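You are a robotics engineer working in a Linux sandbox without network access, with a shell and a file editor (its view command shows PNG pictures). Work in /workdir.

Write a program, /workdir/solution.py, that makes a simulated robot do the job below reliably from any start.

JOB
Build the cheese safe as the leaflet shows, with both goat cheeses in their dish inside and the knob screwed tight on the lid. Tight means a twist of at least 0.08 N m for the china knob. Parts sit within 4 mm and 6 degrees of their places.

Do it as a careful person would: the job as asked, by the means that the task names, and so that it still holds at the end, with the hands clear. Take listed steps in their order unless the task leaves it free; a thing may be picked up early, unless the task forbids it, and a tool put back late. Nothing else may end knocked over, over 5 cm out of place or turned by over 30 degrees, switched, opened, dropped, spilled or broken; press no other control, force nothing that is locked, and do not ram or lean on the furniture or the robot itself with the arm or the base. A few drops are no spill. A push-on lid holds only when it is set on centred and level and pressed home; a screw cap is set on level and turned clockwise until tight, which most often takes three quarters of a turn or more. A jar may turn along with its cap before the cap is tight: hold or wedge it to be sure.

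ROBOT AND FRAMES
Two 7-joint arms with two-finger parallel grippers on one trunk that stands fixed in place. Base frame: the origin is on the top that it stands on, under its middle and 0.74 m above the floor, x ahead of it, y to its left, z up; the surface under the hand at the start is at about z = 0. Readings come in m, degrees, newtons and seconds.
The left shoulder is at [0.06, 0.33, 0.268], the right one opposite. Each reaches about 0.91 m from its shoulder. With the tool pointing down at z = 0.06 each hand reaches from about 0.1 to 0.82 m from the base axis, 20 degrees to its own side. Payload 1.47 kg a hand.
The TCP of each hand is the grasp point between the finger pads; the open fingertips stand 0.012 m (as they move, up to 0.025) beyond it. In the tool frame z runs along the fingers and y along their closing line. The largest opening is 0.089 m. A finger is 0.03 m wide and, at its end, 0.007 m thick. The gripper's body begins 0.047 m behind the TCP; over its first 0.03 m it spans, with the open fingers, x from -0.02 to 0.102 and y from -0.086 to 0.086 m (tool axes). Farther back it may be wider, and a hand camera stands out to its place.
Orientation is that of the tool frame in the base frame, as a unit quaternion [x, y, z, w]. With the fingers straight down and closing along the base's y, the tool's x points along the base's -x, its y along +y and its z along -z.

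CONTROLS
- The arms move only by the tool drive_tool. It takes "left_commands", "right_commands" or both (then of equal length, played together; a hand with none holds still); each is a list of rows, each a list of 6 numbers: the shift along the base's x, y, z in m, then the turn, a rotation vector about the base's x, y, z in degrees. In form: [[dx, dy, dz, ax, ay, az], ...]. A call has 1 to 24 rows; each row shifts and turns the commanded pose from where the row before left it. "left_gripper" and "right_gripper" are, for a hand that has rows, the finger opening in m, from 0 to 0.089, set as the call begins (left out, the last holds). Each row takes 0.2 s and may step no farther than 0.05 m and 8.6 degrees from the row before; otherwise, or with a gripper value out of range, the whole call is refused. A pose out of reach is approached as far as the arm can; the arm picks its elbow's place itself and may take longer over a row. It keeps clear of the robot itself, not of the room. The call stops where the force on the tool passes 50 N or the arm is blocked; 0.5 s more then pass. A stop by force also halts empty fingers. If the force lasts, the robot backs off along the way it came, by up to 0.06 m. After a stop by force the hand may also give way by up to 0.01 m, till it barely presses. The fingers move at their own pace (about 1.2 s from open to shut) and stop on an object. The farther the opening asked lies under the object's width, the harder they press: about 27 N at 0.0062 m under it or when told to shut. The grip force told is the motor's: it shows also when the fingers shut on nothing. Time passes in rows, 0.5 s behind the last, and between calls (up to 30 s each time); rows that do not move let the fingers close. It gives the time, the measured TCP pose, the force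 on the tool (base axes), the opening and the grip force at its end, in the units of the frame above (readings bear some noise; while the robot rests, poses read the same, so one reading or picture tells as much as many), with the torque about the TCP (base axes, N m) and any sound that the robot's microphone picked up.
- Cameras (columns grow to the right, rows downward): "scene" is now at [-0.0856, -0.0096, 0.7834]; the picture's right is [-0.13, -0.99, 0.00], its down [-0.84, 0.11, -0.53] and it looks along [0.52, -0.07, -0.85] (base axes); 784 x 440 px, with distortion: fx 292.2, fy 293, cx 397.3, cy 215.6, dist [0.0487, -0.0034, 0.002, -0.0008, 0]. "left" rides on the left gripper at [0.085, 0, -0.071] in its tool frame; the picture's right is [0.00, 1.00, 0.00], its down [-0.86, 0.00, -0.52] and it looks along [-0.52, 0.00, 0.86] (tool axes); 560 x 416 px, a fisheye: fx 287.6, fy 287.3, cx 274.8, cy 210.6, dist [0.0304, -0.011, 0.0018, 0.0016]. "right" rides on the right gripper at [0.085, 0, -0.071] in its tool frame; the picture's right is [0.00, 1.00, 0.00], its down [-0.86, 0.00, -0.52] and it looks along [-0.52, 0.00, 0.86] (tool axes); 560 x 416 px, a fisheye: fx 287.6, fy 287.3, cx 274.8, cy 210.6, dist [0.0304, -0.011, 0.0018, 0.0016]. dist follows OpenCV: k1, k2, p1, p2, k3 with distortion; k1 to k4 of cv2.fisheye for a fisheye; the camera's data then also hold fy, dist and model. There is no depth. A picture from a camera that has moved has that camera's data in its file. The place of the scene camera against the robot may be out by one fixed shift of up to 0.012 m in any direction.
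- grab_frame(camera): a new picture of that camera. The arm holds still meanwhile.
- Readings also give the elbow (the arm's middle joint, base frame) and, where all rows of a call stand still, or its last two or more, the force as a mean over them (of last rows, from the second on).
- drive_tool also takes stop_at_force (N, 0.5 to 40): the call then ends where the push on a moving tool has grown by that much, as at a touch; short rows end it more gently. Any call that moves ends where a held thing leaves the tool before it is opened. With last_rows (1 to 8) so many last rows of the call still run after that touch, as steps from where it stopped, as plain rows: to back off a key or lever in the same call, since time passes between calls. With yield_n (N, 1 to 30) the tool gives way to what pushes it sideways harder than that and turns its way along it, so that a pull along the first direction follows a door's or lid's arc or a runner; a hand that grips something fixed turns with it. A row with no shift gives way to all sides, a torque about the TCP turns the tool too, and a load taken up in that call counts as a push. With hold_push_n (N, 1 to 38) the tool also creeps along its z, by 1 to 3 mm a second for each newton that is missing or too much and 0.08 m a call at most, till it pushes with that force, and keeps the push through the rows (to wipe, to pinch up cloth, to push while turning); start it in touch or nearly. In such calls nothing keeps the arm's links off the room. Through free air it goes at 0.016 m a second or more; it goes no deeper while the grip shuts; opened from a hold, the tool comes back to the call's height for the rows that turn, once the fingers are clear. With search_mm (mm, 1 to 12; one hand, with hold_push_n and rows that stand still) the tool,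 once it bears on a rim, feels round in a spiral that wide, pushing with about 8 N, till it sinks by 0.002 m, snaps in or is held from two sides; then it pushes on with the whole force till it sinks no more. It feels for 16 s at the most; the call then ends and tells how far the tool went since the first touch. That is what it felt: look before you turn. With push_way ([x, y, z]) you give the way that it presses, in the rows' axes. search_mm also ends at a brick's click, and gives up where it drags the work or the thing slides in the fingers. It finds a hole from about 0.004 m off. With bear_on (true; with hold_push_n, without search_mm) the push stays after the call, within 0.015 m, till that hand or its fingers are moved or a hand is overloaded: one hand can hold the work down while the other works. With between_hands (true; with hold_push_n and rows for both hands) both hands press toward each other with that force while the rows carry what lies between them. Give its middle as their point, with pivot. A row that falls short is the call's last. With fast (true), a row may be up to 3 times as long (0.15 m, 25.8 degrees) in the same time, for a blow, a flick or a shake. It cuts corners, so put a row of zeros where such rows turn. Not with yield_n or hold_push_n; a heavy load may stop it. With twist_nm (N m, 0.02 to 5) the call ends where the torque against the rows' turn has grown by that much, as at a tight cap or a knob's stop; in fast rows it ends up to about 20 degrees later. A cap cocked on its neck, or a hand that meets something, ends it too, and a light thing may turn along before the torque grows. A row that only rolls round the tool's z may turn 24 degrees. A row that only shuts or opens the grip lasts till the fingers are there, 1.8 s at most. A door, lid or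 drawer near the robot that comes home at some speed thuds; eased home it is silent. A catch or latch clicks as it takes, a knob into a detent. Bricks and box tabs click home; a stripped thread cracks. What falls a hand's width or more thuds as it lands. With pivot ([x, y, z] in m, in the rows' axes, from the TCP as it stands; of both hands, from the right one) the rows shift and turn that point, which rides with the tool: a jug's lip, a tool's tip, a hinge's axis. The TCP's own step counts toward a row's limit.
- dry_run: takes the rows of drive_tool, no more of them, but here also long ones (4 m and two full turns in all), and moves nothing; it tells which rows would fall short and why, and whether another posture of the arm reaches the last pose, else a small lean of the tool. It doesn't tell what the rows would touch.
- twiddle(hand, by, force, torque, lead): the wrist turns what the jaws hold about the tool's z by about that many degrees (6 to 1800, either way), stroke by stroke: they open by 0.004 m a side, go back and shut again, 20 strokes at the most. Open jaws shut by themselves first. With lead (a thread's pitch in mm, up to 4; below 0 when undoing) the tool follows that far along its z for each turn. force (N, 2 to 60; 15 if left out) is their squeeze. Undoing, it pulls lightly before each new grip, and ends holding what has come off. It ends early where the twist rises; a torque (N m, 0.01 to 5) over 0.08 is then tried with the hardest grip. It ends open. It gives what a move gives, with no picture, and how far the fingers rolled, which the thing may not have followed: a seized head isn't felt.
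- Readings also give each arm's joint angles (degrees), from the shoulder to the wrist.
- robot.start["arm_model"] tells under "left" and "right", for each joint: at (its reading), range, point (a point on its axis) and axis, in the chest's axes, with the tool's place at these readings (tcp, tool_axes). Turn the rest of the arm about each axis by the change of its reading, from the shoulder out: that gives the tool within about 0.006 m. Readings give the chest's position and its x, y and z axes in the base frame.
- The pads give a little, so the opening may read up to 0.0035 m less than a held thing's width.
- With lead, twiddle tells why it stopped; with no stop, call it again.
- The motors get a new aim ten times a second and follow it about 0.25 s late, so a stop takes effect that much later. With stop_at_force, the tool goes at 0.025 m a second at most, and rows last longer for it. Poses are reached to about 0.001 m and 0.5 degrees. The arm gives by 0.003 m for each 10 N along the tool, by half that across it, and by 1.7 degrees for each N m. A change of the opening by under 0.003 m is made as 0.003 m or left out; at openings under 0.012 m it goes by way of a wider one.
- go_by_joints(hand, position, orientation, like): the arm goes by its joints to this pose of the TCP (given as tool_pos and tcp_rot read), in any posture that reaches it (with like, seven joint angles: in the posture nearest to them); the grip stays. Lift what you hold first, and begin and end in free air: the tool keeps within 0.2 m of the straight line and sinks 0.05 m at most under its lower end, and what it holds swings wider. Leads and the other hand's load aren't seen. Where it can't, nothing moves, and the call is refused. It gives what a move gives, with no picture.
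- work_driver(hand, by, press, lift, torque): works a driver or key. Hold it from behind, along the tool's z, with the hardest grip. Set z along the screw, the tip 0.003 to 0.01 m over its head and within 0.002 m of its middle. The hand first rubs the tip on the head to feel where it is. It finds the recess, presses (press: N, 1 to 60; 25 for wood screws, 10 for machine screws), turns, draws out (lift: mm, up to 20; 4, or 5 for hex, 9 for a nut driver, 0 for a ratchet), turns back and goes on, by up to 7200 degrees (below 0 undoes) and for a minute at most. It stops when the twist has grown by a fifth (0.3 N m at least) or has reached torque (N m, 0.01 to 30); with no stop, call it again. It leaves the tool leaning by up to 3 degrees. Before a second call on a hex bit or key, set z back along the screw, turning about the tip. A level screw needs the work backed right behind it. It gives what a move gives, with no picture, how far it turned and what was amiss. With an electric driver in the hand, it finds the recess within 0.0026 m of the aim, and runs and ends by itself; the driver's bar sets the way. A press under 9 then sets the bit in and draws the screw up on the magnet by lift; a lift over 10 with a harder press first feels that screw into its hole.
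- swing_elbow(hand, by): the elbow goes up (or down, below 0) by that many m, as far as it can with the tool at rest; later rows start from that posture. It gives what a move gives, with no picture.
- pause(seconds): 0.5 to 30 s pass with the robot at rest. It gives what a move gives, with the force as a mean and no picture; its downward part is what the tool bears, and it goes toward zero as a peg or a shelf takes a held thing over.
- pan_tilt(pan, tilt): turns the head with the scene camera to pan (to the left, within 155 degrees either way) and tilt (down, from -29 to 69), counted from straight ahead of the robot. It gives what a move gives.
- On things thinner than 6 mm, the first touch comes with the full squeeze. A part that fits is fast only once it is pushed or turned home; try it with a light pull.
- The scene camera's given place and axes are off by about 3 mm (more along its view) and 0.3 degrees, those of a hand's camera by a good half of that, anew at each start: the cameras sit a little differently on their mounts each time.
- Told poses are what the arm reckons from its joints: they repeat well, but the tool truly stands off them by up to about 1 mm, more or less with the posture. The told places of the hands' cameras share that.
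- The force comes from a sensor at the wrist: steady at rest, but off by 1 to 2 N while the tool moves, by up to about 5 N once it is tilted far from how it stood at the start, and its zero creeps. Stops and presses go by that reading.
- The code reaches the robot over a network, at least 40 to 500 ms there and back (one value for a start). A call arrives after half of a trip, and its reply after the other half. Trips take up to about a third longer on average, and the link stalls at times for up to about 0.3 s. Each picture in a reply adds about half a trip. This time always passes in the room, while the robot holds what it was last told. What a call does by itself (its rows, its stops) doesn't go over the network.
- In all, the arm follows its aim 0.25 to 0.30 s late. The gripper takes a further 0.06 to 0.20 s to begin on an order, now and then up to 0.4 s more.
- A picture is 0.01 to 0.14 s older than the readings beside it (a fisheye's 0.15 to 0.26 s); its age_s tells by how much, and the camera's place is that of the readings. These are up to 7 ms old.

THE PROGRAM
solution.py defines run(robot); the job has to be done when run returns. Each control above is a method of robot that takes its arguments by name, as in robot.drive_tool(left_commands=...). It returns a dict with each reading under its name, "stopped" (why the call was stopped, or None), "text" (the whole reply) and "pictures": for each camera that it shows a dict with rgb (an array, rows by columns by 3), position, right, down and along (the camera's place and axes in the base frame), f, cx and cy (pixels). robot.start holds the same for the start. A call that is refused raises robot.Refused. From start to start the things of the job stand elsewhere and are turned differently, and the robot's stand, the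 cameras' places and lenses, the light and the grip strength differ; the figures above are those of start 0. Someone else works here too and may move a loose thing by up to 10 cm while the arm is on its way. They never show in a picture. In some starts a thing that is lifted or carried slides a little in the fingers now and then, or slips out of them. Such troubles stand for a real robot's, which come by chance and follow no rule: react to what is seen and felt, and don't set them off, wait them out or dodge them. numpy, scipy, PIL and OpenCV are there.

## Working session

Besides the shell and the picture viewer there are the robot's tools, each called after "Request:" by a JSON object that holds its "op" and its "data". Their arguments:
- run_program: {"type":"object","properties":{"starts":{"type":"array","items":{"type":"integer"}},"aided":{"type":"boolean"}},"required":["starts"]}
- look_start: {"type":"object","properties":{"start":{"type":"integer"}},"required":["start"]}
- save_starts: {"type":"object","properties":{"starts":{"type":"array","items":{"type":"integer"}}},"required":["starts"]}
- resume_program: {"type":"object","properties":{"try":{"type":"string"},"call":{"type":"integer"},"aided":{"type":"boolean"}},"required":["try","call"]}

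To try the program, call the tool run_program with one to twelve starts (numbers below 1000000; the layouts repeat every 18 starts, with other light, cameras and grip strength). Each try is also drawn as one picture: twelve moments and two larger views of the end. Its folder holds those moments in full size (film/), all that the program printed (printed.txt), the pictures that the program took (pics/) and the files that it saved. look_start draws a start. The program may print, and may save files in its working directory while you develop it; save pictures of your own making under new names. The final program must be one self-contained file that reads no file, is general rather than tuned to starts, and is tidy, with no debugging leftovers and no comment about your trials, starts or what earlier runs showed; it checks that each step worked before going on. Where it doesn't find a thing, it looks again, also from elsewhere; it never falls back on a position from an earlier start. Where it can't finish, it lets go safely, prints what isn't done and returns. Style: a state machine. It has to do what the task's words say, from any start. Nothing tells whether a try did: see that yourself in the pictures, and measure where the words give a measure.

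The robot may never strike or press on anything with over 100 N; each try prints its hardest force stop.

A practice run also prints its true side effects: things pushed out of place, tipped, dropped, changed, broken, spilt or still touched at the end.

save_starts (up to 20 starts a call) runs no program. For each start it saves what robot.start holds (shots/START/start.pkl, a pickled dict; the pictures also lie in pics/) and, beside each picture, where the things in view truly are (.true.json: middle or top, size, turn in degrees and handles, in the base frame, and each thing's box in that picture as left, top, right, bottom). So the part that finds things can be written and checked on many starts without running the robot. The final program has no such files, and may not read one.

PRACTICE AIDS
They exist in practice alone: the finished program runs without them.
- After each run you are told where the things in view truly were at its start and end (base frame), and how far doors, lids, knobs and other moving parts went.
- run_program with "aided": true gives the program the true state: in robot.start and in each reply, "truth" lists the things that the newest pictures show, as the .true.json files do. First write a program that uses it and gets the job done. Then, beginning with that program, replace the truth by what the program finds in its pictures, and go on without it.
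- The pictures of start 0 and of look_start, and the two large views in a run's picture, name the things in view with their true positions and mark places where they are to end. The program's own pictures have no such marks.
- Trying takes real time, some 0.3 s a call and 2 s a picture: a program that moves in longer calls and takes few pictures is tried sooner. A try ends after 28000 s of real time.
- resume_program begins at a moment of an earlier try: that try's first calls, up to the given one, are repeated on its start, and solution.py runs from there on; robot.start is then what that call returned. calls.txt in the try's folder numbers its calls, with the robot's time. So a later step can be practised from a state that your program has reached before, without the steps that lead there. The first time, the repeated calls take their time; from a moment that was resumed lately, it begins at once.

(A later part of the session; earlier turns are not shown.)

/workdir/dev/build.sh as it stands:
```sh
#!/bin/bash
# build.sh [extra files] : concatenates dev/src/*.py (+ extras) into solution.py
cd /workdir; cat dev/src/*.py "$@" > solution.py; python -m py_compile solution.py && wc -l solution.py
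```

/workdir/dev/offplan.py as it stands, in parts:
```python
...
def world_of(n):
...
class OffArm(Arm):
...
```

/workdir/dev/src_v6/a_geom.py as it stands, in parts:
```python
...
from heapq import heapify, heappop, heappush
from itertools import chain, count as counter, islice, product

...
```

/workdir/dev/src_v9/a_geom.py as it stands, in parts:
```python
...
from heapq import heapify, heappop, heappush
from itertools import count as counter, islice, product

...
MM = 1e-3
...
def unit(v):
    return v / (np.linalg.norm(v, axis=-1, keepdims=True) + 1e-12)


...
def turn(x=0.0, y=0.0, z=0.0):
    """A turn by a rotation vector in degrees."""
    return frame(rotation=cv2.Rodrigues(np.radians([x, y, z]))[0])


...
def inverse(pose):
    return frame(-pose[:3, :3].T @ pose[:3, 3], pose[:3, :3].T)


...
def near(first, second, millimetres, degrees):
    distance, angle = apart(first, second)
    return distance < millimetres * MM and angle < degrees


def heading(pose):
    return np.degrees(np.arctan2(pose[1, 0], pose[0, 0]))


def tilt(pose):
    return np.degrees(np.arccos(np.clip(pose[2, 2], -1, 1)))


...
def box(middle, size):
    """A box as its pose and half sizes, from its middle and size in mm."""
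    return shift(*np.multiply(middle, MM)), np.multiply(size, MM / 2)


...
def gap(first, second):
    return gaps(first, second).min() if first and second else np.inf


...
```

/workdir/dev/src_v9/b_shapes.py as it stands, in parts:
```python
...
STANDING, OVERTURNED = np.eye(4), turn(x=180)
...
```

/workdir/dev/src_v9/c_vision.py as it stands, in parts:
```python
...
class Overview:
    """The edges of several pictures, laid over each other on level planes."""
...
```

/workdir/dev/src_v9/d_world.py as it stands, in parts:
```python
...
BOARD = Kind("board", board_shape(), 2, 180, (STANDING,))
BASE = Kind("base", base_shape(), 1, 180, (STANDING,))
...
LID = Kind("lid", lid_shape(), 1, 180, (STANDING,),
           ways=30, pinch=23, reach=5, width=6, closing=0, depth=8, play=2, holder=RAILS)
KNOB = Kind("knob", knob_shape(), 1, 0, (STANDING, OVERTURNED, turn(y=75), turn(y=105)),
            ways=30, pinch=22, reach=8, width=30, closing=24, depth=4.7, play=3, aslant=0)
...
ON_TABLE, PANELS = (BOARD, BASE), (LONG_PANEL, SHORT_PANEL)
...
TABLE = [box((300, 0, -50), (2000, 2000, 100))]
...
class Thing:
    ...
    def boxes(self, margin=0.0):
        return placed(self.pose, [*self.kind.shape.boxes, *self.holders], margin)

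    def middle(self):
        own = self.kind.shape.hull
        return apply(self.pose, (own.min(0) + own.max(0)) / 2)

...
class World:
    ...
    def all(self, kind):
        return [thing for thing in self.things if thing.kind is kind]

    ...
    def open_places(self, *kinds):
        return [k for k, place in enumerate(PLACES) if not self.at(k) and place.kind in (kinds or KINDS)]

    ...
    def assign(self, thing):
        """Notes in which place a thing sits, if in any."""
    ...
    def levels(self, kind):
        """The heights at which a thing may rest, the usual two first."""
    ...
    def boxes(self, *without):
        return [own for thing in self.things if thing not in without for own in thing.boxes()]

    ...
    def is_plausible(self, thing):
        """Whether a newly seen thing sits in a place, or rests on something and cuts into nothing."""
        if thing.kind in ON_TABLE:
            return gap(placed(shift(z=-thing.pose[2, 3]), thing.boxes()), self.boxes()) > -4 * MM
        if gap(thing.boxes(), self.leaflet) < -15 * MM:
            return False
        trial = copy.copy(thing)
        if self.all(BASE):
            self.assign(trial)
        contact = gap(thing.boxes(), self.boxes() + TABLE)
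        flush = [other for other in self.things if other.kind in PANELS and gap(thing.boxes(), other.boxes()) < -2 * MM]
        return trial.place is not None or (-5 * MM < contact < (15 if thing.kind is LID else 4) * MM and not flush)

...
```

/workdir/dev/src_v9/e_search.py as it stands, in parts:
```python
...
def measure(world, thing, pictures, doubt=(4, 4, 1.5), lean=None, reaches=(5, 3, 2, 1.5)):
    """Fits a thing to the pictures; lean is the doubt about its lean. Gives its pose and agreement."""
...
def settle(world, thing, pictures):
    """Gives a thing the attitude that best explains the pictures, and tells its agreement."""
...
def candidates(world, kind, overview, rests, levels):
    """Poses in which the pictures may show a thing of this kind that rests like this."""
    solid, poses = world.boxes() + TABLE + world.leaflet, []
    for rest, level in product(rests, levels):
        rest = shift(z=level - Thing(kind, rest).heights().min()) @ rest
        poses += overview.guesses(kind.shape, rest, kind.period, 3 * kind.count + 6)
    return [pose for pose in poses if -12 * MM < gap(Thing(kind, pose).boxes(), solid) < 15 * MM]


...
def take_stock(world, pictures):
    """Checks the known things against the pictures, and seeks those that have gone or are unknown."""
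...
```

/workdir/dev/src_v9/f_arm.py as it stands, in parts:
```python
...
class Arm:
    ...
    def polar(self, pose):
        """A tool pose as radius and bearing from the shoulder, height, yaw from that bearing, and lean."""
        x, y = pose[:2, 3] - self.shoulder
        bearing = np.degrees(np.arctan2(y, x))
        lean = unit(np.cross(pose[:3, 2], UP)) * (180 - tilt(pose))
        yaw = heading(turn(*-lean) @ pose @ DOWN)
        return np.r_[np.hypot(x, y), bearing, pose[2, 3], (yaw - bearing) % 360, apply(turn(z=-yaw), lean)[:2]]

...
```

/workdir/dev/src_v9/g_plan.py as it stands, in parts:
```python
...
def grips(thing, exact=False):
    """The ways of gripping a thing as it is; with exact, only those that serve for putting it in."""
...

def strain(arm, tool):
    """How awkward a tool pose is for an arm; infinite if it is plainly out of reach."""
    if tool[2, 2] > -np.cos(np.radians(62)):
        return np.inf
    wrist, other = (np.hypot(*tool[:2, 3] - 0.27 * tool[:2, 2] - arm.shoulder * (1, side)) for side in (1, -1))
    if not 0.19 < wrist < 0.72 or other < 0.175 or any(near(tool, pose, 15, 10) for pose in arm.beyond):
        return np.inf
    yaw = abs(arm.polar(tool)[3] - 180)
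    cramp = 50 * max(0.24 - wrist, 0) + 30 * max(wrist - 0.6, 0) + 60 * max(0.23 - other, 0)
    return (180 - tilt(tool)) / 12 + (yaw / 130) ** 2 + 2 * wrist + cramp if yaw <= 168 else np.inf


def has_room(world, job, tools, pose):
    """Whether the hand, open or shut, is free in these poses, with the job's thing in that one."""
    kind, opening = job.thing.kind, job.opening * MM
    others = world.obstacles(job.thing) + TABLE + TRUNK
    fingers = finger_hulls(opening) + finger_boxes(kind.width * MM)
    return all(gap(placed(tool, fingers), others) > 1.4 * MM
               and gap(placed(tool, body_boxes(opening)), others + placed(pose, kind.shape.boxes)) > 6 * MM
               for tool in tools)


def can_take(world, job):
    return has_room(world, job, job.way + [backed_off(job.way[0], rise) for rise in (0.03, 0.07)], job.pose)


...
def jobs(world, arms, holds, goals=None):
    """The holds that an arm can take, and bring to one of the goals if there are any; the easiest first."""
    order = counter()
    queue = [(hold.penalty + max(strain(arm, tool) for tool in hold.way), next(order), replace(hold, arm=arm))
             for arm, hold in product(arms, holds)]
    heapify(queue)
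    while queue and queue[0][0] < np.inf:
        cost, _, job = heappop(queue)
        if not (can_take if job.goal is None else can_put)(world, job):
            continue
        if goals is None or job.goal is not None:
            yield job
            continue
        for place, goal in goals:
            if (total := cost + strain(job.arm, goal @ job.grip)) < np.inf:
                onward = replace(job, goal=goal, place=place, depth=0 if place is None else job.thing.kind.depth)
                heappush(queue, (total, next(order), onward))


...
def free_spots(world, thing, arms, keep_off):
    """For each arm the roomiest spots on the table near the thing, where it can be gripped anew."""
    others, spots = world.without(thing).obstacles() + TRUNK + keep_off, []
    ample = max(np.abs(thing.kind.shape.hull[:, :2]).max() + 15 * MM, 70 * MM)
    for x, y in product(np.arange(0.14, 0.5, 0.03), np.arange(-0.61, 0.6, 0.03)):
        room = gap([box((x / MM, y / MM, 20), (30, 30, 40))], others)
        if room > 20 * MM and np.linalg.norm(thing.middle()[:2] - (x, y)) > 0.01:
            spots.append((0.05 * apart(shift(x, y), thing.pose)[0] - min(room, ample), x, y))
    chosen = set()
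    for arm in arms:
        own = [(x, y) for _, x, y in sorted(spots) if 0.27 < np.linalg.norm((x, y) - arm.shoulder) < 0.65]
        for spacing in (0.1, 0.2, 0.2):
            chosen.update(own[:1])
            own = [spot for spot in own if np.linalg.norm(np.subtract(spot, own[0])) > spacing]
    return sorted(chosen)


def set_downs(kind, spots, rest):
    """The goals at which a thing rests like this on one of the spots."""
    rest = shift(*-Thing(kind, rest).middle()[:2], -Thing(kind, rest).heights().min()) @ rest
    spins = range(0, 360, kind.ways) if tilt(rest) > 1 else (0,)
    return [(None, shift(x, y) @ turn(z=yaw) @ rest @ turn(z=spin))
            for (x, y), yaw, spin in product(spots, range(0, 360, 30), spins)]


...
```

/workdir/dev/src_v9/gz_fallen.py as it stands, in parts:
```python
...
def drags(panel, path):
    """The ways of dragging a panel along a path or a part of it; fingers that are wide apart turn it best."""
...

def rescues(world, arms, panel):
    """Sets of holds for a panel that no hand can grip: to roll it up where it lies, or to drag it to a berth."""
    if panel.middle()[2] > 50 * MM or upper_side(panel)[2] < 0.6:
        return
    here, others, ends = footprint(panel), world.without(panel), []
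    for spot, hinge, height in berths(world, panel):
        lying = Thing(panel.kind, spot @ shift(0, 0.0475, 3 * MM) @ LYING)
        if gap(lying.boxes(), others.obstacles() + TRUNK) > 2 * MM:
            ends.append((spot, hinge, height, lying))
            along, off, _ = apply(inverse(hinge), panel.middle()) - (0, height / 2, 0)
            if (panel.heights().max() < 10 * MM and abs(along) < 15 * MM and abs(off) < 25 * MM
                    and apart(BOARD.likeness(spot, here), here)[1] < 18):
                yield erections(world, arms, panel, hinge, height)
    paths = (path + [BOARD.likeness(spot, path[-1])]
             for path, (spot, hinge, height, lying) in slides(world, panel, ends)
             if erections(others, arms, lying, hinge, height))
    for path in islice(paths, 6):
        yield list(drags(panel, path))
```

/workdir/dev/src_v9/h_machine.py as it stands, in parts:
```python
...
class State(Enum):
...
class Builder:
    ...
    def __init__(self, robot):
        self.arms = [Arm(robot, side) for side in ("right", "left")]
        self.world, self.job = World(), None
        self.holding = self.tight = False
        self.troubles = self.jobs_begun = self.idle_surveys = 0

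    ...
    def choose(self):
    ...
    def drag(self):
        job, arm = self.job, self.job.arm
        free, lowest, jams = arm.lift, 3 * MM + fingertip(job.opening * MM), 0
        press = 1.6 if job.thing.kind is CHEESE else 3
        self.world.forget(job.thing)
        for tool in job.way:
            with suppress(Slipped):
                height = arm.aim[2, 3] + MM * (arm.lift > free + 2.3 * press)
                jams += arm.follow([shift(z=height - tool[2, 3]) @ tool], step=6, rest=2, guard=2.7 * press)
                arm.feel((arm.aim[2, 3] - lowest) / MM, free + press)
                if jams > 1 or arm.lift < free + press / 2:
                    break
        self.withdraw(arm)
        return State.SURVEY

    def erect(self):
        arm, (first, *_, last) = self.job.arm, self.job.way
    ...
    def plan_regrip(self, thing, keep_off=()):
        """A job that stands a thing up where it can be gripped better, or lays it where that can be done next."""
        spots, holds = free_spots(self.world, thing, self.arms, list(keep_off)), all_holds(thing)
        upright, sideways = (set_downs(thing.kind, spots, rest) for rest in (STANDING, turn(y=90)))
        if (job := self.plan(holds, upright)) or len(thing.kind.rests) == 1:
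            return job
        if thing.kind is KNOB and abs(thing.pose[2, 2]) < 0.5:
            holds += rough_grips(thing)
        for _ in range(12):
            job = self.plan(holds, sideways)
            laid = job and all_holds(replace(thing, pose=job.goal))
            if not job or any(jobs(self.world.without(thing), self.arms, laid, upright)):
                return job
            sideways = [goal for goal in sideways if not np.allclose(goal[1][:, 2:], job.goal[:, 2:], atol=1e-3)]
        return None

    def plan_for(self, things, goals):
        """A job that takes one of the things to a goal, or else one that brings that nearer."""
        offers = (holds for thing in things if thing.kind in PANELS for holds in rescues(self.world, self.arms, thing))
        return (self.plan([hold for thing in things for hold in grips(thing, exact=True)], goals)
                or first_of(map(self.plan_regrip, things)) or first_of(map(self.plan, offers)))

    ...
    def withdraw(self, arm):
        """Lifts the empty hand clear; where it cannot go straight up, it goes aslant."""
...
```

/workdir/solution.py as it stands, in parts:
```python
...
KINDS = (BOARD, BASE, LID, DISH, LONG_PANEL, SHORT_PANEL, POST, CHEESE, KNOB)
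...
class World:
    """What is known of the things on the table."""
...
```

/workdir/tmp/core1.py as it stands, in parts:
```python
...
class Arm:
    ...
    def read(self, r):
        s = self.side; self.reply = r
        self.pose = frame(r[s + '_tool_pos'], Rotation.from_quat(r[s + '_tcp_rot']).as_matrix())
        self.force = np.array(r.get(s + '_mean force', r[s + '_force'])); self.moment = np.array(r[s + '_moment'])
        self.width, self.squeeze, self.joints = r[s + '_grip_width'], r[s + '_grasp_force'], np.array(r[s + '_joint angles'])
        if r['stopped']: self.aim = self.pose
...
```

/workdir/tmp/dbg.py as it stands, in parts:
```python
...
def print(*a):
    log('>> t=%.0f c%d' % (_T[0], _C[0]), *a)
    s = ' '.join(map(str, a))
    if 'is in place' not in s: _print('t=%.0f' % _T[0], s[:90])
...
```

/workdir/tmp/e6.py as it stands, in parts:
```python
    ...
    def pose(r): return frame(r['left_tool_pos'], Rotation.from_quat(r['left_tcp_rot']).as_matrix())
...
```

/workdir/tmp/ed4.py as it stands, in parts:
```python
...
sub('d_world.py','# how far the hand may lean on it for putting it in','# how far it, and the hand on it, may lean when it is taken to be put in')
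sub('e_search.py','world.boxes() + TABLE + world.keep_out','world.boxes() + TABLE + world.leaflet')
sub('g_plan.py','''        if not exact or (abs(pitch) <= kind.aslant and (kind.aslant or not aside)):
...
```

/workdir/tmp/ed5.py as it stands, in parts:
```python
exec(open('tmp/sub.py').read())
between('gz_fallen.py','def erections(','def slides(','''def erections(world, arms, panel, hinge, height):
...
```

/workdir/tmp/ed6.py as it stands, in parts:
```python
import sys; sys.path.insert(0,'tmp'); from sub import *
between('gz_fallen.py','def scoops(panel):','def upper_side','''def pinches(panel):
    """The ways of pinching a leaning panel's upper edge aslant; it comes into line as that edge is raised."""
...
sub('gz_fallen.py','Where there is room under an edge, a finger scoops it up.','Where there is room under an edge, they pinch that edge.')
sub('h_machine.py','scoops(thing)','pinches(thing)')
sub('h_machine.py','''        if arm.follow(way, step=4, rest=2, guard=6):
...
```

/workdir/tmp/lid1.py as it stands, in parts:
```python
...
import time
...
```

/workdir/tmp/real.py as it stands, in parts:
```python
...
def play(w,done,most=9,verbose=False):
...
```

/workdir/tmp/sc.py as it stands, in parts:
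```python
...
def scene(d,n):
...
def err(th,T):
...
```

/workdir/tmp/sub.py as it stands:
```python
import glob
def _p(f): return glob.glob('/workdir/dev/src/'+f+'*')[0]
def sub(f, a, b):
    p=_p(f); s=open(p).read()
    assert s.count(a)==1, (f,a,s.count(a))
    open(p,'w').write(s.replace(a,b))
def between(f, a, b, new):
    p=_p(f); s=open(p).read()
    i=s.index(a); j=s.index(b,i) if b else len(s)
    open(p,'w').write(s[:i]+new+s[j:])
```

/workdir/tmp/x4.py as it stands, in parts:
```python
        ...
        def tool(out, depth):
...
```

```bash
cd /workdir; cat > tmp/e1.py <<'E'
exec(open('tmp/sub.py').read())
# lid that lies across other things
sub('e_search',"""    return [pose for pose in poses if -12 * MM < gap(Thing(kind, pose).boxes(), solid) < 15 * MM]""",
"""    overlap = (25 if kind is LID else 12) * MM
    return [pose for pose in poses if -overlap < gap(Thing(kind, pose).boxes(), solid) < 15 * MM]""")
sub('d_world',"""        flush = [other for other in self.things if other.kind in PANELS and gap(thing.boxes(), other.boxes()) < -2 * MM]
""","""        panels = [own for other in self.things if other.kind in PANELS for own in other.boxes()]
        flush = thing.kind in PANELS and gap(thing.boxes(), panels) < -2 * MM
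""")
# reach near the shoulder, and poses that were missed
between('g_plan','def strain(arm, tool):','def has_room(','''def strain(arm, tool):
    """How awkward a tool pose is for an arm; infinite if it is plainly out of reach."""
    if tool[2, 2] > -np.cos(np.radians(62)):
        return np.inf
    wrist, other = (np.hypot(*tool[:2, 3] - 0.27 * tool[:2, 2] - arm.shoulder * (1, side)) for side in (1, -1))
    misses = [pose for pose in arm.beyond if near(pose @ turn(z=heading(inverse(pose) @ tool)), tool, 15, 10)]
    if not 0.19 < wrist < 0.72 or other < 0.175 or any(near(tool, pose, 15, 10) for pose in misses):
        return np.inf
    yaw = abs(arm.polar(tool)[3] - 180)
    cramp = (50 * max(0.24 - wrist, 0)) ** 2 + 30 * max(wrist - 0.6, 0) + 60 * max(0.23 - other, 0) + 4 * len(misses)
    return (180 - tilt(tool)) / 12 + (yaw / 130) ** 2 + 2 * wrist + cramp if yaw <= 168 else np.inf


def effort(arm, hold):
    """How awkward a hold is for an arm; what it drags follows it best toward its shoulder."""
    start, end = hold.way[0][:2, 3], hold.way[-1][:2, 3]
    outward = max(unit(end - start) @ unit(start - arm.shoulder), 0) * (hold.deed is State.DRAG)
    return hold.penalty + max(strain(arm, tool) for tool in hold.way) + 10 * outward


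''')
sub('g_plan',"""    queue = [(hold.penalty + max(strain(arm, tool) for tool in hold.way), next(order), replace(hold, arm=arm))
             for arm, hold in product(arms, holds)]
""","""    queue = [(effort(arm, hold), next(order), replace(hold, arm=arm)) for arm, hold in product(arms, holds)]
""")
# drags that do not get anywhere
sub('gz_fallen','''def rescues(world, arms, panel):
    """Sets of holds for a panel that no hand can grip: to roll it up where it lies, or to drag it to a berth."""
''','''def rescues(world, arms, panel, spent):
    """Sets of holds for a panel that no hand can grip: to roll it up where it lies, or to drag it to a berth.

    So many of the nearest berths as are spent come last.
    """
''')
sub('gz_fallen',"""    for path in islice(paths, 6):
        yield list(drags(panel, path))
""","""    nearest = list(islice(paths, spent))
    for path in chain(islice(paths, 6), nearest):
        yield list(drags(panel, path))
""")
sub('a_geom',"from itertools import count as counter, islice, product","from itertools import chain, count as counter, islice, product")
sub('h_machine',"self.troubles = self.jobs_begun = self.idle_surveys = 0","self.troubles = self.jobs_begun = self.idle_surveys = self.jams = 0")
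sub('h_machine',"""        self.withdraw(arm)
        return State.SURVEY

    def erect(self):""","""        if jams > 1:
            self.jams += 1
            arm.beyond.append(job.way[-1])
        self.withdraw(arm)
        return State.SURVEY

    def erect(self):""")
sub('h_machine',"""        offers = (holds for thing in things if thing.kind in PANELS for holds in rescues(self.world, self.arms, thing))
""","""        offers = (holds for thing in things if thing.kind in PANELS
                  for holds in rescues(self.world, self.arms, thing, self.jams % 4))
""")
E
python tmp/e1.py; dev/build.sh; grep -n "rescues\|b.jobs_begun" dev/offplan.py dev/offdrop.py tmp/real.py tmp/drop.py tmp/dbg.py tmp/l8.py| cut -c1-220
```

```text
2061 solution.py
dev/offplan.py:26:    b=Builder.__new__(Builder); b.arms=[OffArm('right'),OffArm('left')]; b.world=world_of(n); b.tight=False; b.jobs_begun=b.troubles=0; out=[]; t0=time.time()
tmp/real.py:10:    b=Builder.__new__(Builder); b.arms=[OffArm('right'),OffArm('left')]; b.world=w; b.tight=False; b.jobs_begun=b.troubles=0; out=[]
tmp/l8.py:24:        for holds in rescues(w,arms,t): print('  rescue',len(holds),[ (len(h.way),why(w,h)) for h in holds[:2]])
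```

```bash
cd /workdir; sed -i 's/b.jobs_begun=b.troubles=0/b.jobs_begun=b.troubles=b.jams=0/' dev/offplan.py tmp/real.py; grep -n "troubles" dev/offdrop.py | cut -c1-200; sed -i 's/rescues(w,arms,t)/rescues(w,arms,t,0)/' tmp/l8.py; (python dev/offplan.py 0 > tmp/op0.txt 2>&1 &) ; python dev/offplan.py 1 > tmp/op1.txt 2>&1; sleep 45; for k in 0 1; do diff <(sed 's/ [0-9]*s$//' tmp/op${k}_before.txt) <(sed 's/ [0-9]*s$//' tmp/op$k.txt); done; wc -l tmp/op?.txt
```

```text
1,4c1,4
< 0 Dr Cr Cr Pr Pl Pr Pr Ll Ll Sr Sr Lr Kr(14,14,y183)* Kl
< 2 Dr Cr Cr Pl Pl Pl Pl Ll Ll Sl Sl Lr Kr(14,14,y171)* Kl
< 4 Dr(14,14,y132) Cr Cr(29,29,y181) Pl Pl Pl(14,14,y131) Pl(14,14,y197) Ll Ll Sl Sl Lr Kr(14,14,y192)* Kr
< 6 Dr Cr Cr(14,14,y165) Pl Pl Pl Pl(14,14,y193) Ll Ll Sr Sl Lr Kr(14,14,y182)* Kr
---
> 0 Dr Cr Cr Pr Pl Pl Pr Ll Ll Sr Sr Lr Kr(14,14,y183)* Kl
> 2 Dr Cr Cr(14,14,y193) Pl Pl Pl Pl Ll Ll Sl Sl Lr Kr(14,14,y171)* Kl
> 4 Dr(14,14,y132) Cr(14,14,y183) Cr(29,29,y181) Pl Pr Pl(14,14,y218) Pl(14,14,y197) Ll Ll Sl Sl Lr Kl(14,14,y329)* Kl
> 6 Dr Cr Cr(14,14,y165) Pl Pl Pl(14,14,y121) Pl(14,14,y193) Ll Ll Sr Sl Lr Kr(14,14,y182)* Kr
7,9c7,9
< 12 Dr Cr(47,29,y116) Cr(28,29,y162) Pl Pl Pr(14,14,y197) Pl(14,14,y181) Ll Ll Sl Sl Lr Kr(29,29,y151)* Kr(29,29,y166)* Kr(14,14,y185)* Kr
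< 14 Dr Cr Cr(14,14,y165) Pl Pl(14,14,y159) Pl(14,14,y200) Pl(14,14,y180) Ll Ll Sl Sl Lr Kr
< 16 Dr Cr Cr Pr Pl Pl Pl(14,14,y193) Ll Ll Sl Sr Lr Kr(14,14,y167)* Kr
---
> 12 Dr Cr(47,29,y116) Cr(23,44,y190) Pl Pr Pr(14,14,y197) Pl(14,14,y181) Ll Ll Sl Sl Lr Kr(29,29,y151)* Kr(29,29,y166)* Kr(14,14,y185)* Kr
> 14 Dr Cr Cr(29,29,y166) Pr Pl(14,14,y159) Pl(14,14,y200) Pl(14,14,y180) Ll Ll Sl Sl Lr Kr
> 16 Dr Cr Cr(14,14,y189) Pl Pr Pr Pl(14,14,y193) Ll Ll Sl Sr Lr Kr(29,29,y196)* Kr
1,5c1,5
< 1 Dr Cr Cr(25,29,y149) Pl Pl Pl(14,14,y200) Pl(14,14,y180) Ll Ll Sl Sl Lr Kr(14,14,y161)* Kr(14,14,y179)* Kr
< 3 Dr Cr Cr(14,14,y186) Pl Pl Pl Pl Ll Ll Sl Sl Lr Kr
< 5 Dr Cr Cr(25,0,y192) Pl Pl Pl Pl Ll Ll Sl Sl Lr Kr(29,29,y171)* Kr(14,14,y185)* Kl
< 7 Dr Cr Cr(14,14,y183) Pl Pl Pl(14,14,y176) Pl(14,14,y16) Ll Ll Sl Sl Lr Kr(29,29,y166)* Kr
< 9 Dl Cr Cr(14,14,y169) Pr Pl Pl(14,14,y131) Pl(14,14,y198) Ll Ll Sl Sl Lr Kr(14,14,y175)* Kr
---
> 1 Dl Cr Cr(25,29,y149) Pl Pr Pl(14,14,y180) Pl(14,14,y19) Ll Ll Sl Sl Lr Kr(14,14,y161)* Kr(14,14,y179)* Kr
> 3 Dr Cr Cl(14,14,y295) Pl Pl Pl Pl Ll Ll Sl Sl Lr Kr
> 5 Dr Cr Cr(25,0,y192) Pl Pl Pl Pl Ll Ll Sl Sl Lr Kr(29,29,y171)* Kr(29,29,y185)* Kr(29,29,y170)* Kr(29,29,y185)* Kr(29,29,y170)* Kr(29,29,y185)* Kr(29,29,y170)*
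> 7 Dr Cr Cr(29,29,y183) Pl Pr Pl(14,14,y176) Pl(14,14,y16) Ll Ll Sl Sl Lr Kr(29,29,y166)* Kr
> 9 Dl Cr(14,14,y175) Cr(14,14,y169) Pr Pr Pr(14,14,y102) Pl(14,14,y197) Ll Ll Sl Sl Lr Kr(29,29,y232)* Kr
7,8c7,8
< 13 Dr Cr Cr(15,29,y183) Pl Pl Pl Pl Ll Ll Sl Sl Lr Kr
< 15 Dr Cr Cr Pl Pl Pl(14,14,y199) Pl(14,14,y180) Ll Ll Sl Sl Lr Kr(29,29,y168)* Kr
---
> 13 Dr Cr Cr(15,29,y183) Pl Pl Pl Pl Ll Ll Sl Sl Lr Kl
> 15 Dr Cr Cr(14,14,y182) Pl Pr Pl(14,14,y180) Pl(14,14,y20) Ll Ll Sl Sl Lr Kr(29,29,y168)* Kr
   9 tmp/op0.txt
   9 tmp/op1.txt
  18 total
```

```bash
cd /workdir; cat > tmp/loop5.py <<'E'
import sys; sys.argv=['x','99']
exec(open('dev/offplan.py').read())
n=5
b=Builder.__new__(Builder); b.arms=[OffArm('right'),OffArm('left')]; b.world=world_of(n); b.tight=False; b.jobs_begun=b.troubles=b.jams=0
for k in range(16):
    b.choose(); j=b.job
    if j.thing.kind is KNOB: print(j.arm.side, j.thing.middle().round(3), round(tilt(j.thing.pose)),'->',j.goal[:3,3].round(3),round(tilt(j.goal)), 'pen',j.penalty)
    j.thing.pose=j.goal; b.world.assign(j.thing)
    if not b.world.open_places(): break
k=b.world.all(KNOB)[0]
H=list(grips(k,exact=True)); print(len(H), [sum(np.isfinite(effort(a,h)) for h in H) for a in b.arms], sum(can_take(b.world,h) for h in H))
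print([(t.kind.name,t.middle().round(3)) for t in b.world.things if t.kind in (BASE,BOARD)])
E
python tmp/loop5.py
```

```text
right [ 0.15 -0.27  0.02] 0 -> [ 0.17 -0.28  0.  ] 0 pen 0
right [ 0.17 -0.28  0.02] 0 -> [ 0.17 -0.31  0.  ] 0 pen 0
right [ 0.17 -0.31  0.02] 0 -> [ 0.17 -0.28  0.  ] 0 pen 0
right [ 0.17 -0.28  0.02] 0 -> [ 0.17 -0.31  0.  ] 0 pen 0
48 [np.int64(0), np.int64(0)] 0
[('base', array([0.36, 0.03, 0.01])), ('board', array([0.39, 0.31, 0.01])), ('board', array([ 0.39, -0.26,  0.01]))]
```

```bash
cd /workdir; cat > tmp/e2.py <<'E'
exec(open('tmp/sub.py').read())
sub('g_plan',"(50 * max(0.24 - wrist, 0)) ** 2 + 30","50 * max(0.24 - wrist, 0) + 30")
sub('h_machine',"""        upright, sideways = (set_downs(thing.kind, spots, rest) for rest in (STANDING, turn(y=90)))
""","""        handy = [spot for spot in spots if min(np.linalg.norm(spot - arm.shoulder) for arm in self.arms) > 0.21]
        upright, sideways = set_downs(thing.kind, handy, STANDING), set_downs(thing.kind, spots, turn(y=90))
""")
E
python tmp/e2.py; dev/build.sh; (python dev/offplan.py 0 > tmp/op0.txt 2>&1 &) ; python dev/offplan.py 1 > tmp/op1.txt 2>&1; sleep 35; for k in 0 1; do diff <(sed 's/ [0-9]*s$//' tmp/op${k}_before.txt) <(sed 's/ [0-9]*s$//' tmp/op$k.txt); done; wc -l tmp/op?.txt
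```

```text
2062 solution.py
1,2c1,2
< 0 Dr Cr Cr Pr Pl Pr Pr Ll Ll Sr Sr Lr Kr(14,14,y183)* Kl
< 2 Dr Cr Cr Pl Pl Pl Pl Ll Ll Sl Sl Lr Kr(14,14,y171)* Kl
---
> 0 Dr Cr Cr Pr Pl Pr Pr Ll Ll Sr Sr Lr Kr(14,14,y183)* Kr
> 2 Dr Cr Cr Pl Pl Pl Pl Ll Ll Sl Sl Lr Kl(14,14,y196)* Kl
6,7c6,7
< 10 Dr Cr Cr Pl Pr Pl Pl(14,14,y281) Ll Ll Sr Sl Lr Kl(59,29,y190)* Kl(59,29,y252)* Kl(14,14,y191)* Kr
< 12 Dr Cr(47,29,y116) Cr(28,29,y162) Pl Pl Pr(14,14,y197) Pl(14,14,y181) Ll Ll Sl Sl Lr Kr(29,29,y151)* Kr(29,29,y166)* Kr(14,14,y185)* Kr
---
> 10 Dr Cr Cr Pl Pr Pl Pl(14,14,y281) Ll Ll Sr Sl Lr Kl(59,29,y190)* Kl(59,29,y252)* Kr
> 12 Dr Cr(47,29,y116) Cr(28,29,y162) Pl Pl Pr(14,14,y197) Pl(14,14,y181) Ll Ll Sl Sl Lr Kr(29,29,y151)* Kr
1c1
< 1 Dr Cr Cr(25,29,y149) Pl Pl Pl(14,14,y200) Pl(14,14,y180) Ll Ll Sl Sl Lr Kr(14,14,y161)* Kr(14,14,y179)* Kr
---
> 1 Dr Cr Cr(25,29,y149) Pl Pl Pl(14,14,y200) Pl(14,14,y180) Ll Ll Sl Sl Lr Kr(14,14,y161)* Kr
3c3
< 5 Dr Cr Cr(25,0,y192) Pl Pl Pl Pl Ll Ll Sl Sl Lr Kr(29,29,y171)* Kr(14,14,y185)* Kl
---
> 5 Dr Cr Cr(25,0,y192) Pl Pl Pl Pl Ll Ll Sl Sl Lr Kr(29,29,y171)* Kr
6c6
< 11 Dr Cr Cr(14,14,y193) Pl Pl Pl Pl Ll Ll Sl Sl Lr Kr(14,14,y188)* Kl
---
> 11 Dr Cr Cr(14,14,y193) Pl Pl Pl Pl Ll Ll Sl Sl Lr Kr(14,14,y188)* Kr
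9c9
< 17 Lr* Dr Cr Cr(14,14,y192) Pr Pl Pl Pl Ll Ll Sl Sr Lr Kr(14,14,y167)* Kl
---
> 17 Lr* Dr Cr Cr(14,14,y192) Pr Pl Pl Pl Ll Ll Sl Sr Lr Kr(14,14,y167)* Kr
   9 tmp/op0.txt
   9 tmp/op1.txt
  18 total
```

```bash
cd /workdir; cat > tmp/e3.py <<'E'
exec(open('tmp/sub.py').read())
sub('h_machine',"""        handy = [spot for spot in spots if min(np.linalg.norm(spot - arm.shoulder) for arm in self.arms) > 0.21]
        upright, sideways = set_downs(thing.kind, handy, STANDING), set_downs(thing.kind, spots, turn(y=90))
""","""        upright, sideways = (set_downs(thing.kind, spots, rest) for rest in (STANDING, turn(y=90)))
""")
sub('g_plan',"""        if room > 20 * MM and np.linalg.norm(thing.middle()[:2] - (x, y)) > 0.01:
""","""        cramped = any(np.linalg.norm((x, y) - arm.shoulder) < 0.21 for arm in arms)
        if room > 20 * MM and not cramped and np.linalg.norm(thing.middle()[:2] - (x, y)) > 0.01:
""")
E
python tmp/e3.py; dev/build.sh; (python dev/offplan.py 0 > tmp/op0.txt 2>&1 &) ; python dev/offplan.py 1 > tmp/op1.txt 2>&1; sleep 35; for k in 0 1; do diff <(sed 's/ [0-9]*s$//' tmp/op${k}_before.txt) <(sed 's/ [0-9]*s$//' tmp/op$k.txt); done; wc -l tmp/op?.txt; cat dev/offdrop.py | head -70
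```

```text
2062 solution.py
1,2c1,2
< 0 Dr Cr Cr Pr Pl Pr Pr Ll Ll Sr Sr Lr Kr(14,14,y183)* Kl
< 2 Dr Cr Cr Pl Pl Pl Pl Ll Ll Sl Sl Lr Kr(14,14,y171)* Kl
---
> 0 Dr Cr Cr Pr Pl Pr Pr Ll Ll Sr Sr Lr Kr(14,14,y183)* Kr
> 2 Dr Cr Cr Pl Pl Pl Pl Ll Ll Sl Sl Lr Kr(14,14,y171)* Kr
5,7c5,7
< 8 Dr Cr(25,0,y167) Cr(29,29,y184) Pl Pl Pl Pl Ll Ll Sl Sl Lr Kr(14,14,y180)* Kl
< 10 Dr Cr Cr Pl Pr Pl Pl(14,14,y281) Ll Ll Sr Sl Lr Kl(59,29,y190)* Kl(59,29,y252)* Kl(14,14,y191)* Kr
< 12 Dr Cr(47,29,y116) Cr(28,29,y162) Pl Pl Pr(14,14,y197) Pl(14,14,y181) Ll Ll Sl Sl Lr Kr(29,29,y151)* Kr(29,29,y166)* Kr(14,14,y185)* Kr
---
> 8 Dr Cr(25,0,y167) Cr(29,29,y184) Pl Pl Pl Pl Ll Ll Sl Sl Lr Kr(14,14,y180)* Kr
> 10 Dr Cr Cr Pl Pr Pl Pl(14,14,y281) Ll Ll Sr Sl Lr Kr(29,59,y200)* Kr(59,29,y48)* Kr
> 12 Dr Cr(47,29,y116) Cr(28,29,y162) Pl Pl Pr(14,14,y197) Pl(14,14,y181) Ll Ll Sl Sl Lr Kr(29,29,y151)* Kr
1c1
< 1 Dr Cr Cr(25,29,y149) Pl Pl Pl(14,14,y200) Pl(14,14,y180) Ll Ll Sl Sl Lr Kr(14,14,y161)* Kr(14,14,y179)* Kr
---
> 1 Dr Cr Cr(25,29,y149) Pl Pl Pl(14,14,y200) Pl(14,14,y180) Ll Ll Sl Sl Lr Kr(14,14,y161)* Kr
3c3
< 5 Dr Cr Cr(25,0,y192) Pl Pl Pl Pl Ll Ll Sl Sl Lr Kr(29,29,y171)* Kr(14,14,y185)* Kl
---
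> 5 Dr Cr Cr(25,0,y192) Pl Pl Pl Pl Ll Ll Sl Sl Lr Kr(29,29,y171)* Kr
6c6
< 11 Dr Cr Cr(14,14,y193) Pl Pl Pl Pl Ll Ll Sl Sl Lr Kr(14,14,y188)* Kl
---
> 11 Dr Cr Cr(14,14,y193) Pl Pl Pl Pl Ll Ll Sl Sl Lr Kr(14,14,y188)* Kr
9c9
< 17 Lr* Dr Cr Cr(14,14,y192) Pr Pl Pl Pl Ll Ll Sl Sr Lr Kr(14,14,y167)* Kl
---
> 17 Lr* Dr Cr Cr(14,14,y192) Pr Pl Pl Pl Ll Ll Sl Sr Lr Kr(14,14,y167)* Kr
   9 tmp/op0.txt
   9 tmp/op1.txt
  18 total
# offline planner coverage on modelled drops: offdrop.py part kinds [index...]
exec(open('tmp/real.py').read().split("if __name__=='__main__':")[0])
D=pickle.load(open('tmp/drops%s.pkl'%sys.argv[1],'rb')); only=[int(a) for a in sys.argv[3:]]
def scene(i):
    n,things,k,P,fix=D[i]; w0=world_of(n); w=World(); w.things=[Thing(K[a],p,pl) for a,p,pl in things]; w.leaflet,w.far_side,w.ends=w0.leaflet,w0.far_side,w0.ends
    for t in w0.things:
        if t.kind.holder and not any(o.kind is t.kind and np.linalg.norm(o.middle()-t.middle())<.002 for o in w.things): w.note_holder(t)
    t=Thing(K[k],P); w.things.append(t); w.assign(t)
    return n,w,t
def describe(t):
    s=np.degrees(np.arccos(min(1,abs(t.pose[2,1])))) if t.kind in PANELS else tilt(t.pose)
    return '%s s%d z%d-%d %s'%(t.kind.name[:5],s,t.heights().min()*1000,t.heights().max()*1000,(t.middle()[:2]*1000).round().astype(int))
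if __name__=='__main__':
  ok=tot=0
  for i in range(len(D)):
    if not any(s in D[i][2] for s in sys.argv[2].split(',')) or (only and i not in only) or i%int(os.environ.get("STRIDE",1)): continue
    n,w,t=scene(i)
    if t.place is not None or (abs(t.pose[2,2])>.9995 and t.heights().min()<.012 and not only): continue
    t0=time.time(); d=describe(t); tot+=1; out=play(w,lambda:t.place is not None,12); out=[o for o in out if '*' in o or 'drag' in o or 'erect' in o or o=='FAIL' or o is out[-1]]
    ok+=t.place is not None
    print(i,'L%d'%n,d,' '.join(out),'%.0fs'%(time.time()-t0),flush=True)
  print('ok',ok,'of',tot)
```

```bash
cd /workdir; cat > tmp/e4.py <<'E'
exec(open('tmp/sub.py').read())
sub('g_plan',"""        cramped = any(np.linalg.norm((x, y) - arm.shoulder) < 0.21 for arm in arms)
        if room > 20 * MM and not cramped and np.linalg.norm(thing.middle()[:2] - (x, y)) > 0.01:
""","""        if room > 20 * MM and np.linalg.norm(thing.middle()[:2] - (x, y)) > 0.01:
""")
sub('h_machine',"""        upright, sideways = (set_downs(thing.kind, spots, rest) for rest in (STANDING, turn(y=90)))
""","""        handy = [spot for spot in spots if all(np.linalg.norm(spot - arm.shoulder) > 0.21 for arm in self.arms)]
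        upright, sideways = set_downs(thing.kind, handy, STANDING), set_downs(thing.kind, spots, turn(y=90))
""")
E
python tmp/e4.py; dev/build.sh; ls tmp/drops*.pkl; ls -t tmp/*.txt | head -12; python tmp/lid1.py 2>&1 | head -3; cat > tmp/lid2.py <<'E'
exec(open('tmp/sc.py').read())
import time
for n in (272,284):
    w,P,T=scene('runs/045_start135',n); w.things=[t for t in w.things if t.kind is not LID]
    t0=time.time(); take_stock(w,P); print(n,[(t.kind.name,t.middle().round(3),round(tilt(t.pose),1),err(t,T)) for t in w.things if t.place is None],'%.0fs'%(time.time()-t0))
E
python tmp/lid2.py; python tmp/real.py 045_start135 2>&1 | tail -5
```

```text
2062 solution.py
tmp/drops0.pkl
tmp/drops1.pkl
tmp/op0.txt
tmp/op1.txt
tmp/op0_before.txt
tmp/op1_before.txt
tmp/d0.txt
tmp/d1.txt
tmp/o0.txt
tmp/o1.txt
tmp/a.txt
tmp/t51.txt
tmp/t50.txt
tmp/t4_1.txt
[18, 40, 56, 70, 84, 98, 112, 126, 140, 154, 211, 234, 272, 284]
[('board', None), ('board', None), ('base', None), ('dish', 0), ('short panel', 9), ('short panel', 10), ('post', 6), ('post', 5), ('post', 3), ('post', 4), ('cheese', 2), ('knob', None), ('cheese', 1), ('long panel', 8), ('long panel', 7)]
[([0.383, -0.173, 0.028], None, 3)]
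272 [('board', array([0.29, 0.2 , 0.01]), np.float64(0.0), '?'), ('board', array([ 0.29, -0.36,  0.01]), np.float64(0.0), '?'), ('base', array([ 0.26, -0.08,  0.01]), np.float64(0.0), 'e0.6 t0/0'), ('knob', array([ 0.06, -0.21,  0.02]), np.float64(0.0), 'e1.8 t0/0')] 15s
284 [('board', array([0.29, 0.2 , 0.01]), np.float64(0.0), '?'), ('board', array([ 0.29, -0.36,  0.01]), np.float64(0.0), '?'), ('base', array([ 0.26, -0.08,  0.01]), np.float64(0.0), 'e1.1 t0/0'), ('knob', array([ 0.06, -0.21,  0.02]), np.float64(0.0), 'e1.8 t0/0')] 16s
045_start135 FAIL 0s
```

```bash
cd /workdir; cat > tmp/lid3.py <<'E'
exec(open('tmp/sc.py').read())
w,P,T=scene('runs/045_start135',284); w.things=[t for t in w.things if t.kind is not LID]
ov=Overview(P); kind=LID
poses=candidates(w,LID,ov,LID.rests,w.levels(LID)); print(len(poses))
fits=[measure(w,Thing(kind,p),P) for p in poses]
for p,s in sorted(fits,key=lambda e:-(e[1] or 0)*(1+w.is_plausible(Thing(kind,e[0]))))[:10]:
    th=Thing(kind,p); pl=w.is_plausible(th); sc=settle(w,th,P)
    print((p[:3,3]*1000).round(),round(s or 0,2),pl,'settled',round(sc,2),(th.pose[:3,3]*1000).round(),round(tilt(th.pose),1),w.is_plausible(th), round(gap(th.boxes(),w.boxes()+TABLE)*1000,1), round(gap(th.boxes(),w.leaflet)*1000,1))
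E
python tmp/lid3.py
```

```text
29
[348. 145.  -4.] 0.41 False settled 0 [348. 145.  -4.] 0.0 False -6.3 250.9
[ 380. -172.   13.] 0.39 False settled 0 [ 381. -172.   10.] 0.0 False -8.1 -20.6
[ 380. -171.   13.] 0.38 False settled 0 [ 381. -172.   10.] 0.0 False -8.1 -20.6
[ 380. -171.   14.] 0.36 False settled 0 [ 380. -171.   14.] 0.0 False -4.3 -18.4
[ 380. -171.   15.] 0.35 False settled 0 [ 380. -171.   15.] 0.0 False -4.6 -18.4
[288. -72. 119.] 0.17 True settled 0 [288. -72. 121.] 0.0 True -0.6 149.5
[237. -86.  15.] 0.33 False settled 0 [237. -86.  15.] 0.0 False -24.8 161.8
[347. 144.  -0.] 0.3 False settled 0 [347. 144.   0.] 0.0 False -8.0 250.3
[249. -71.  11.] 0.29 False settled 0 [248. -71.  10.] 0.0 False -20.0 159.3
[ 376. -170.  118.] 0.13 True settled 0.16 [ 376. -170.  114.] 0.0 True 1.2 5.7
```

```bash
cd /workdir; cat > tmp/e5.py <<'E'
exec(open('tmp/sub.py').read())
sub('d_world',"""        if gap(thing.boxes(), self.leaflet) < -15 * MM:
""","""        if gap([box(thing.middle() / MM, (20, 20, 20))], self.leaflet) < -15 * MM:      # a picture on the leaflet
""")
sub('e_search',"""    solid, poses = world.boxes() + TABLE + world.leaflet, []""","""    solid, poses = world.boxes() + TABLE + world.leaflet, []""")
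E
python tmp/e5.py; dev/build.sh; python tmp/lid2.py; cat tmp/real.py
```

```text
2062 solution.py
272 [('board', array([0.29, 0.2 , 0.01]), np.float64(0.0), '?'), ('board', array([ 0.29, -0.36,  0.01]), np.float64(0.0), '?'), ('base', array([ 0.26, -0.08,  0.01]), np.float64(0.0), 'e0.6 t0/0'), ('knob', array([ 0.06, -0.21,  0.02]), np.float64(0.0), 'e1.8 t0/0'), ('lid', array([ 0.38, -0.17,  0.03]), np.float64(3.5), 'e1.6 t3/3')] 8s
284 [('board', array([0.29, 0.2 , 0.01]), np.float64(0.0), '?'), ('board', array([ 0.29, -0.36,  0.01]), np.float64(0.0), '?'), ('base', array([ 0.26, -0.08,  0.01]), np.float64(0.0), 'e1.1 t0/0'), ('knob', array([ 0.06, -0.21,  0.02]), np.float64(0.0), 'e1.8 t0/0'), ('lid', array([ 0.38, -0.17,  0.03]), np.float64(3.7), 'e1.4 t3/3')] 9s
# planner on real scenes: real.py run:look ...
import sys; args=sys.argv[1:]
src=open('dev/offplan.py').read(); exec(src[:src.index('for n in list(range(18))')])
K={k.name:k for k in KINDS}
def real_world(d,n=None):
    import re
    n=n or max(int(re.findall(r'world(\d+)',f)[0]) for f in glob.glob(d+'/world*.pkl'))
    W=pickle.load(open(d+'/world%d.pkl'%n,'rb')); w=World(); w.things=[Thing(K[a],p,pl,h) for (a,p,pl),h in zip(W[1],W[4])]; lb=min(w.all(BOARD),key=lambda b:b.pose[1,3]); v=World(); v.things=w.all(BOARD)+[Thing(LID,lb.pose)]; v.fence(); w.leaflet,w.far_side,w.ends=v.leaflet,v.far_side,v.ends; return w
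def play(w,done,most=9,verbose=False):
    b=Builder.__new__(Builder); b.arms=[OffArm('right'),OffArm('left')]; b.world=w; b.tight=False; b.jobs_begun=b.troubles=b.jams=0; out=[]
    while not done() and len(out)<most:
        try: b.choose()
        except Trouble as e: out.append('FAIL'); break
        j=b.job; th=j.thing; lean=180-tilt(j.way[0]); w.note_holder(th)
        if j.deed is State.DRAG and j.opening==0:
            th.pose=j.way[-1]@inverse(j.way[0])@th.pose
            if th.kind is DISH or th.kind is LID: th.pose=shift(*th.middle()[:2])@turn(z=heading(th.pose))
            if th.kind is POST: th.pose=shift(*th.middle()[:2],.01)@turn(z=np.degrees(np.arctan2(th.pose[1,2],th.pose[0,2])))@turn(y=90)@shift(z=-.0575)
            if gap(th.boxes(),w.boxes(th))<0: th.pose=shift(z=.01)@th.pose
            out.append('dragtow%d p%.1f'%(len(j.way),j.penalty))
        elif j.deed is State.DRAG:
            th.pose=j.way[-1]@inverse(j.way[0])@footprint(th)@shift(0,.0475,.003)@LYING; out.append('drag%d%s'%(len(j.way),'p%d'%j.penalty))
        elif j.deed is State.ERECT:
            h=(j.way[-1]-j.way[0])[2,3]; own=next(o for o,tall,_ in sides(th) if abs(tall-h)<.001); th.pose=frame((*j.way[-1][:2,3],0),(j.way[-1]@DOWN)[:3,:3])@inverse(own); out.append('erect%d'%(h*1000))
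        else:
            th.pose=j.goal
            if th.kind is KNOB and 60<tilt(th.pose)<120: th.pose=lying_knob(th)
            w.assign(th)
            out.append(th.kind.name[:2]+j.arm.side[0].upper()+('pinch' if len(j.way)>1 else '')+'%d/%d'%(round(lean),round(180-tilt(j.goal@j.grip)))+('*t%d'%round(tilt(j.goal))+(str((th.middle()[:2]*1000).round().astype(int)) if verbose else '') if j.place is None else ''))
    return out
def lying_knob(th):
    R=turn(z=np.degrees(np.arctan2(th.pose[1,2],th.pose[0,2])))@turn(y=74); t=Thing(KNOB,R)
    return shift(*(th.middle()-t.middle())[:2],-t.heights().min())@R
if __name__=='__main__':
  for a in args:
    r,_,n=a.partition(':'); d=glob.glob('runs/'+r)[0]; w=real_world(d,int(n or 0)); first=w.open_places()[0]; k=PLACES[first].kind; t0=time.time()
    print(a,' '.join(play(w,lambda:not w.open_places(k),verbose=True)),'%.0fs'%(time.time()-t0),flush=True)
```

```bash
cd /workdir; cat > tmp/lid4.py <<'E'
exec(open('tmp/sc.py').read())
w,P,T=scene('runs/045_start135',284); w.things=[t for t in w.things if t.kind is not LID]; take_stock(w,P)
W=w
sys.argv=['x']
exec(open('tmp/real.py').read().split("if __name__=='__main__':")[0])
K={k.name:k for k in KINDS}
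w=World(); w.things=[Thing(K[t.kind.name],t.pose,t.place,t.holders) for t in W.things]; w.leaflet,w.far_side=W.leaflet,W.far_side
print(play(w,lambda:not w.open_places(),verbose=True))
E
python tmp/lid4.py; tail -2 tmp/d0.txt tmp/d1.txt; ls dev; awk 'length>120' solution.py | wc -l
```

```text
['liR4/0', 'knR15/15*t0[ 170 -580]', 'knR0/0']
build.sh
drops.py
kin.py
lib0.py
mont.py
off.py
offdrop.py
offplan.py
src
src_v1
src_v2
src_v3
src_v4
src_v5
src_v6
src_v7
src_v8
src_v9
vis.py
0tail: option used in invalid context -- 2
```

```bash
cd /workdir; (python dev/offdrop.py 0 knob,post,cheese,dish,lid > tmp/n0.txt 2>&1 &); timeout 560 python dev/offdrop.py 1 knob,post,cheese,dish,lid > tmp/n1.txt 2>&1; tail -n1 tmp/n0.txt tmp/n1.txt; grep -h FAIL tmp/n0.txt tmp/n1.txt; echo; grep -h FAIL tmp/d0.txt tmp/d1.txt
```

```text
==> tmp/n0.txt <==
248 L14 chees s0 z37-71 [ 364 -174] chR0/0 1s

==> tmp/n1.txt <==
ok 88 of 88
0 L0 dish s30 z0-48 [ 351 -243] FAIL 1s

0 L0 dish s30 z0-48 [ 351 -243] FAIL 1s
96 L4 short s4 z0-15 [412  11] FAIL 6s
159 L8 short s12 z9-42 [321 140] FAIL 6s
263 L14 long  s17 z0-40 [342 104] shL0/0*t0 shL0/0*t0 FAIL 16s
273 L14 short s0 z0-5 [463  87] FAIL 5s
304 L16 short s53 z0-111 [311  40] FAIL 5s
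306 L16 short s0 z0-5 [461 -12] FAIL 6s
309 L16 short s41 z63-131 [301 -47] FAIL 4s
27 L1 short s6 z0-18 [379  86] FAIL 10s
119 L7 long  s17 z0-41 [316  52] shL0/0*t0 shL0/0*t0 FAIL 17s
162 L9 short s12 z9-36 [305 126] FAIL 9s
168 L9 short s5 z0-15 [ 388 -179] FAIL 23s
204 L11 short s12 z9-36 [405 219] FAIL 3s
266 L15 short s7 z9-33 [379  96] FAIL 7s
298 L17 long  s0 z0-5 [540 -14] shL0/0*t0 FAIL 8s
```

```bash
cd /workdir; sleep 20; tail -n1 tmp/n0.txt; grep -h FAIL tmp/n0.txt; pkill -f offdrop; dev/build.sh; python - <<'E'
import ast,re,collections
s=open('solution.py').read(); t=ast.parse(s)
names=collections.Counter(re.findall(r'[A-Za-z_]\w*',s))
print('once:',[n.name for n in ast.walk(t) if isinstance(n,(ast.FunctionDef,ast.ClassDef)) and names[n.name]==1])
print('imports once:',[ (a.asname or a.name) for n in ast.walk(t) if isinstance(n,(ast.Import,ast.ImportFrom)) for a in n.names if names[(a.asname or a.name)]<2])
print('vars once:',sorted({n.id for n in ast.walk(t) if isinstance(n,ast.Name) and isinstance(n.ctx,ast.Store) and names[n.id]==1}))
print(max(map(len,s.split('\n'))), [l for l in s.split('\n') if re.search(r'open\(|pickle|truth|dbg|TODO',l)])
E
rm -rf dev/src_v10; cp -r dev/src dev/src_v10
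```

```text
283 L16 chees s90 z9-53 [ 312 -325] chR8/0*t90 chL45/45 11s
0 L0 dish s30 z0-48 [ 351 -243] FAIL 1s
2062 solution.py
once: ['choose', 'approach', 'erect', 'grasp', 'carry', 'align', 'insert', 'screw', 'release', 'recover', 'finish']
imports once: []
vars once: []
120 []
```

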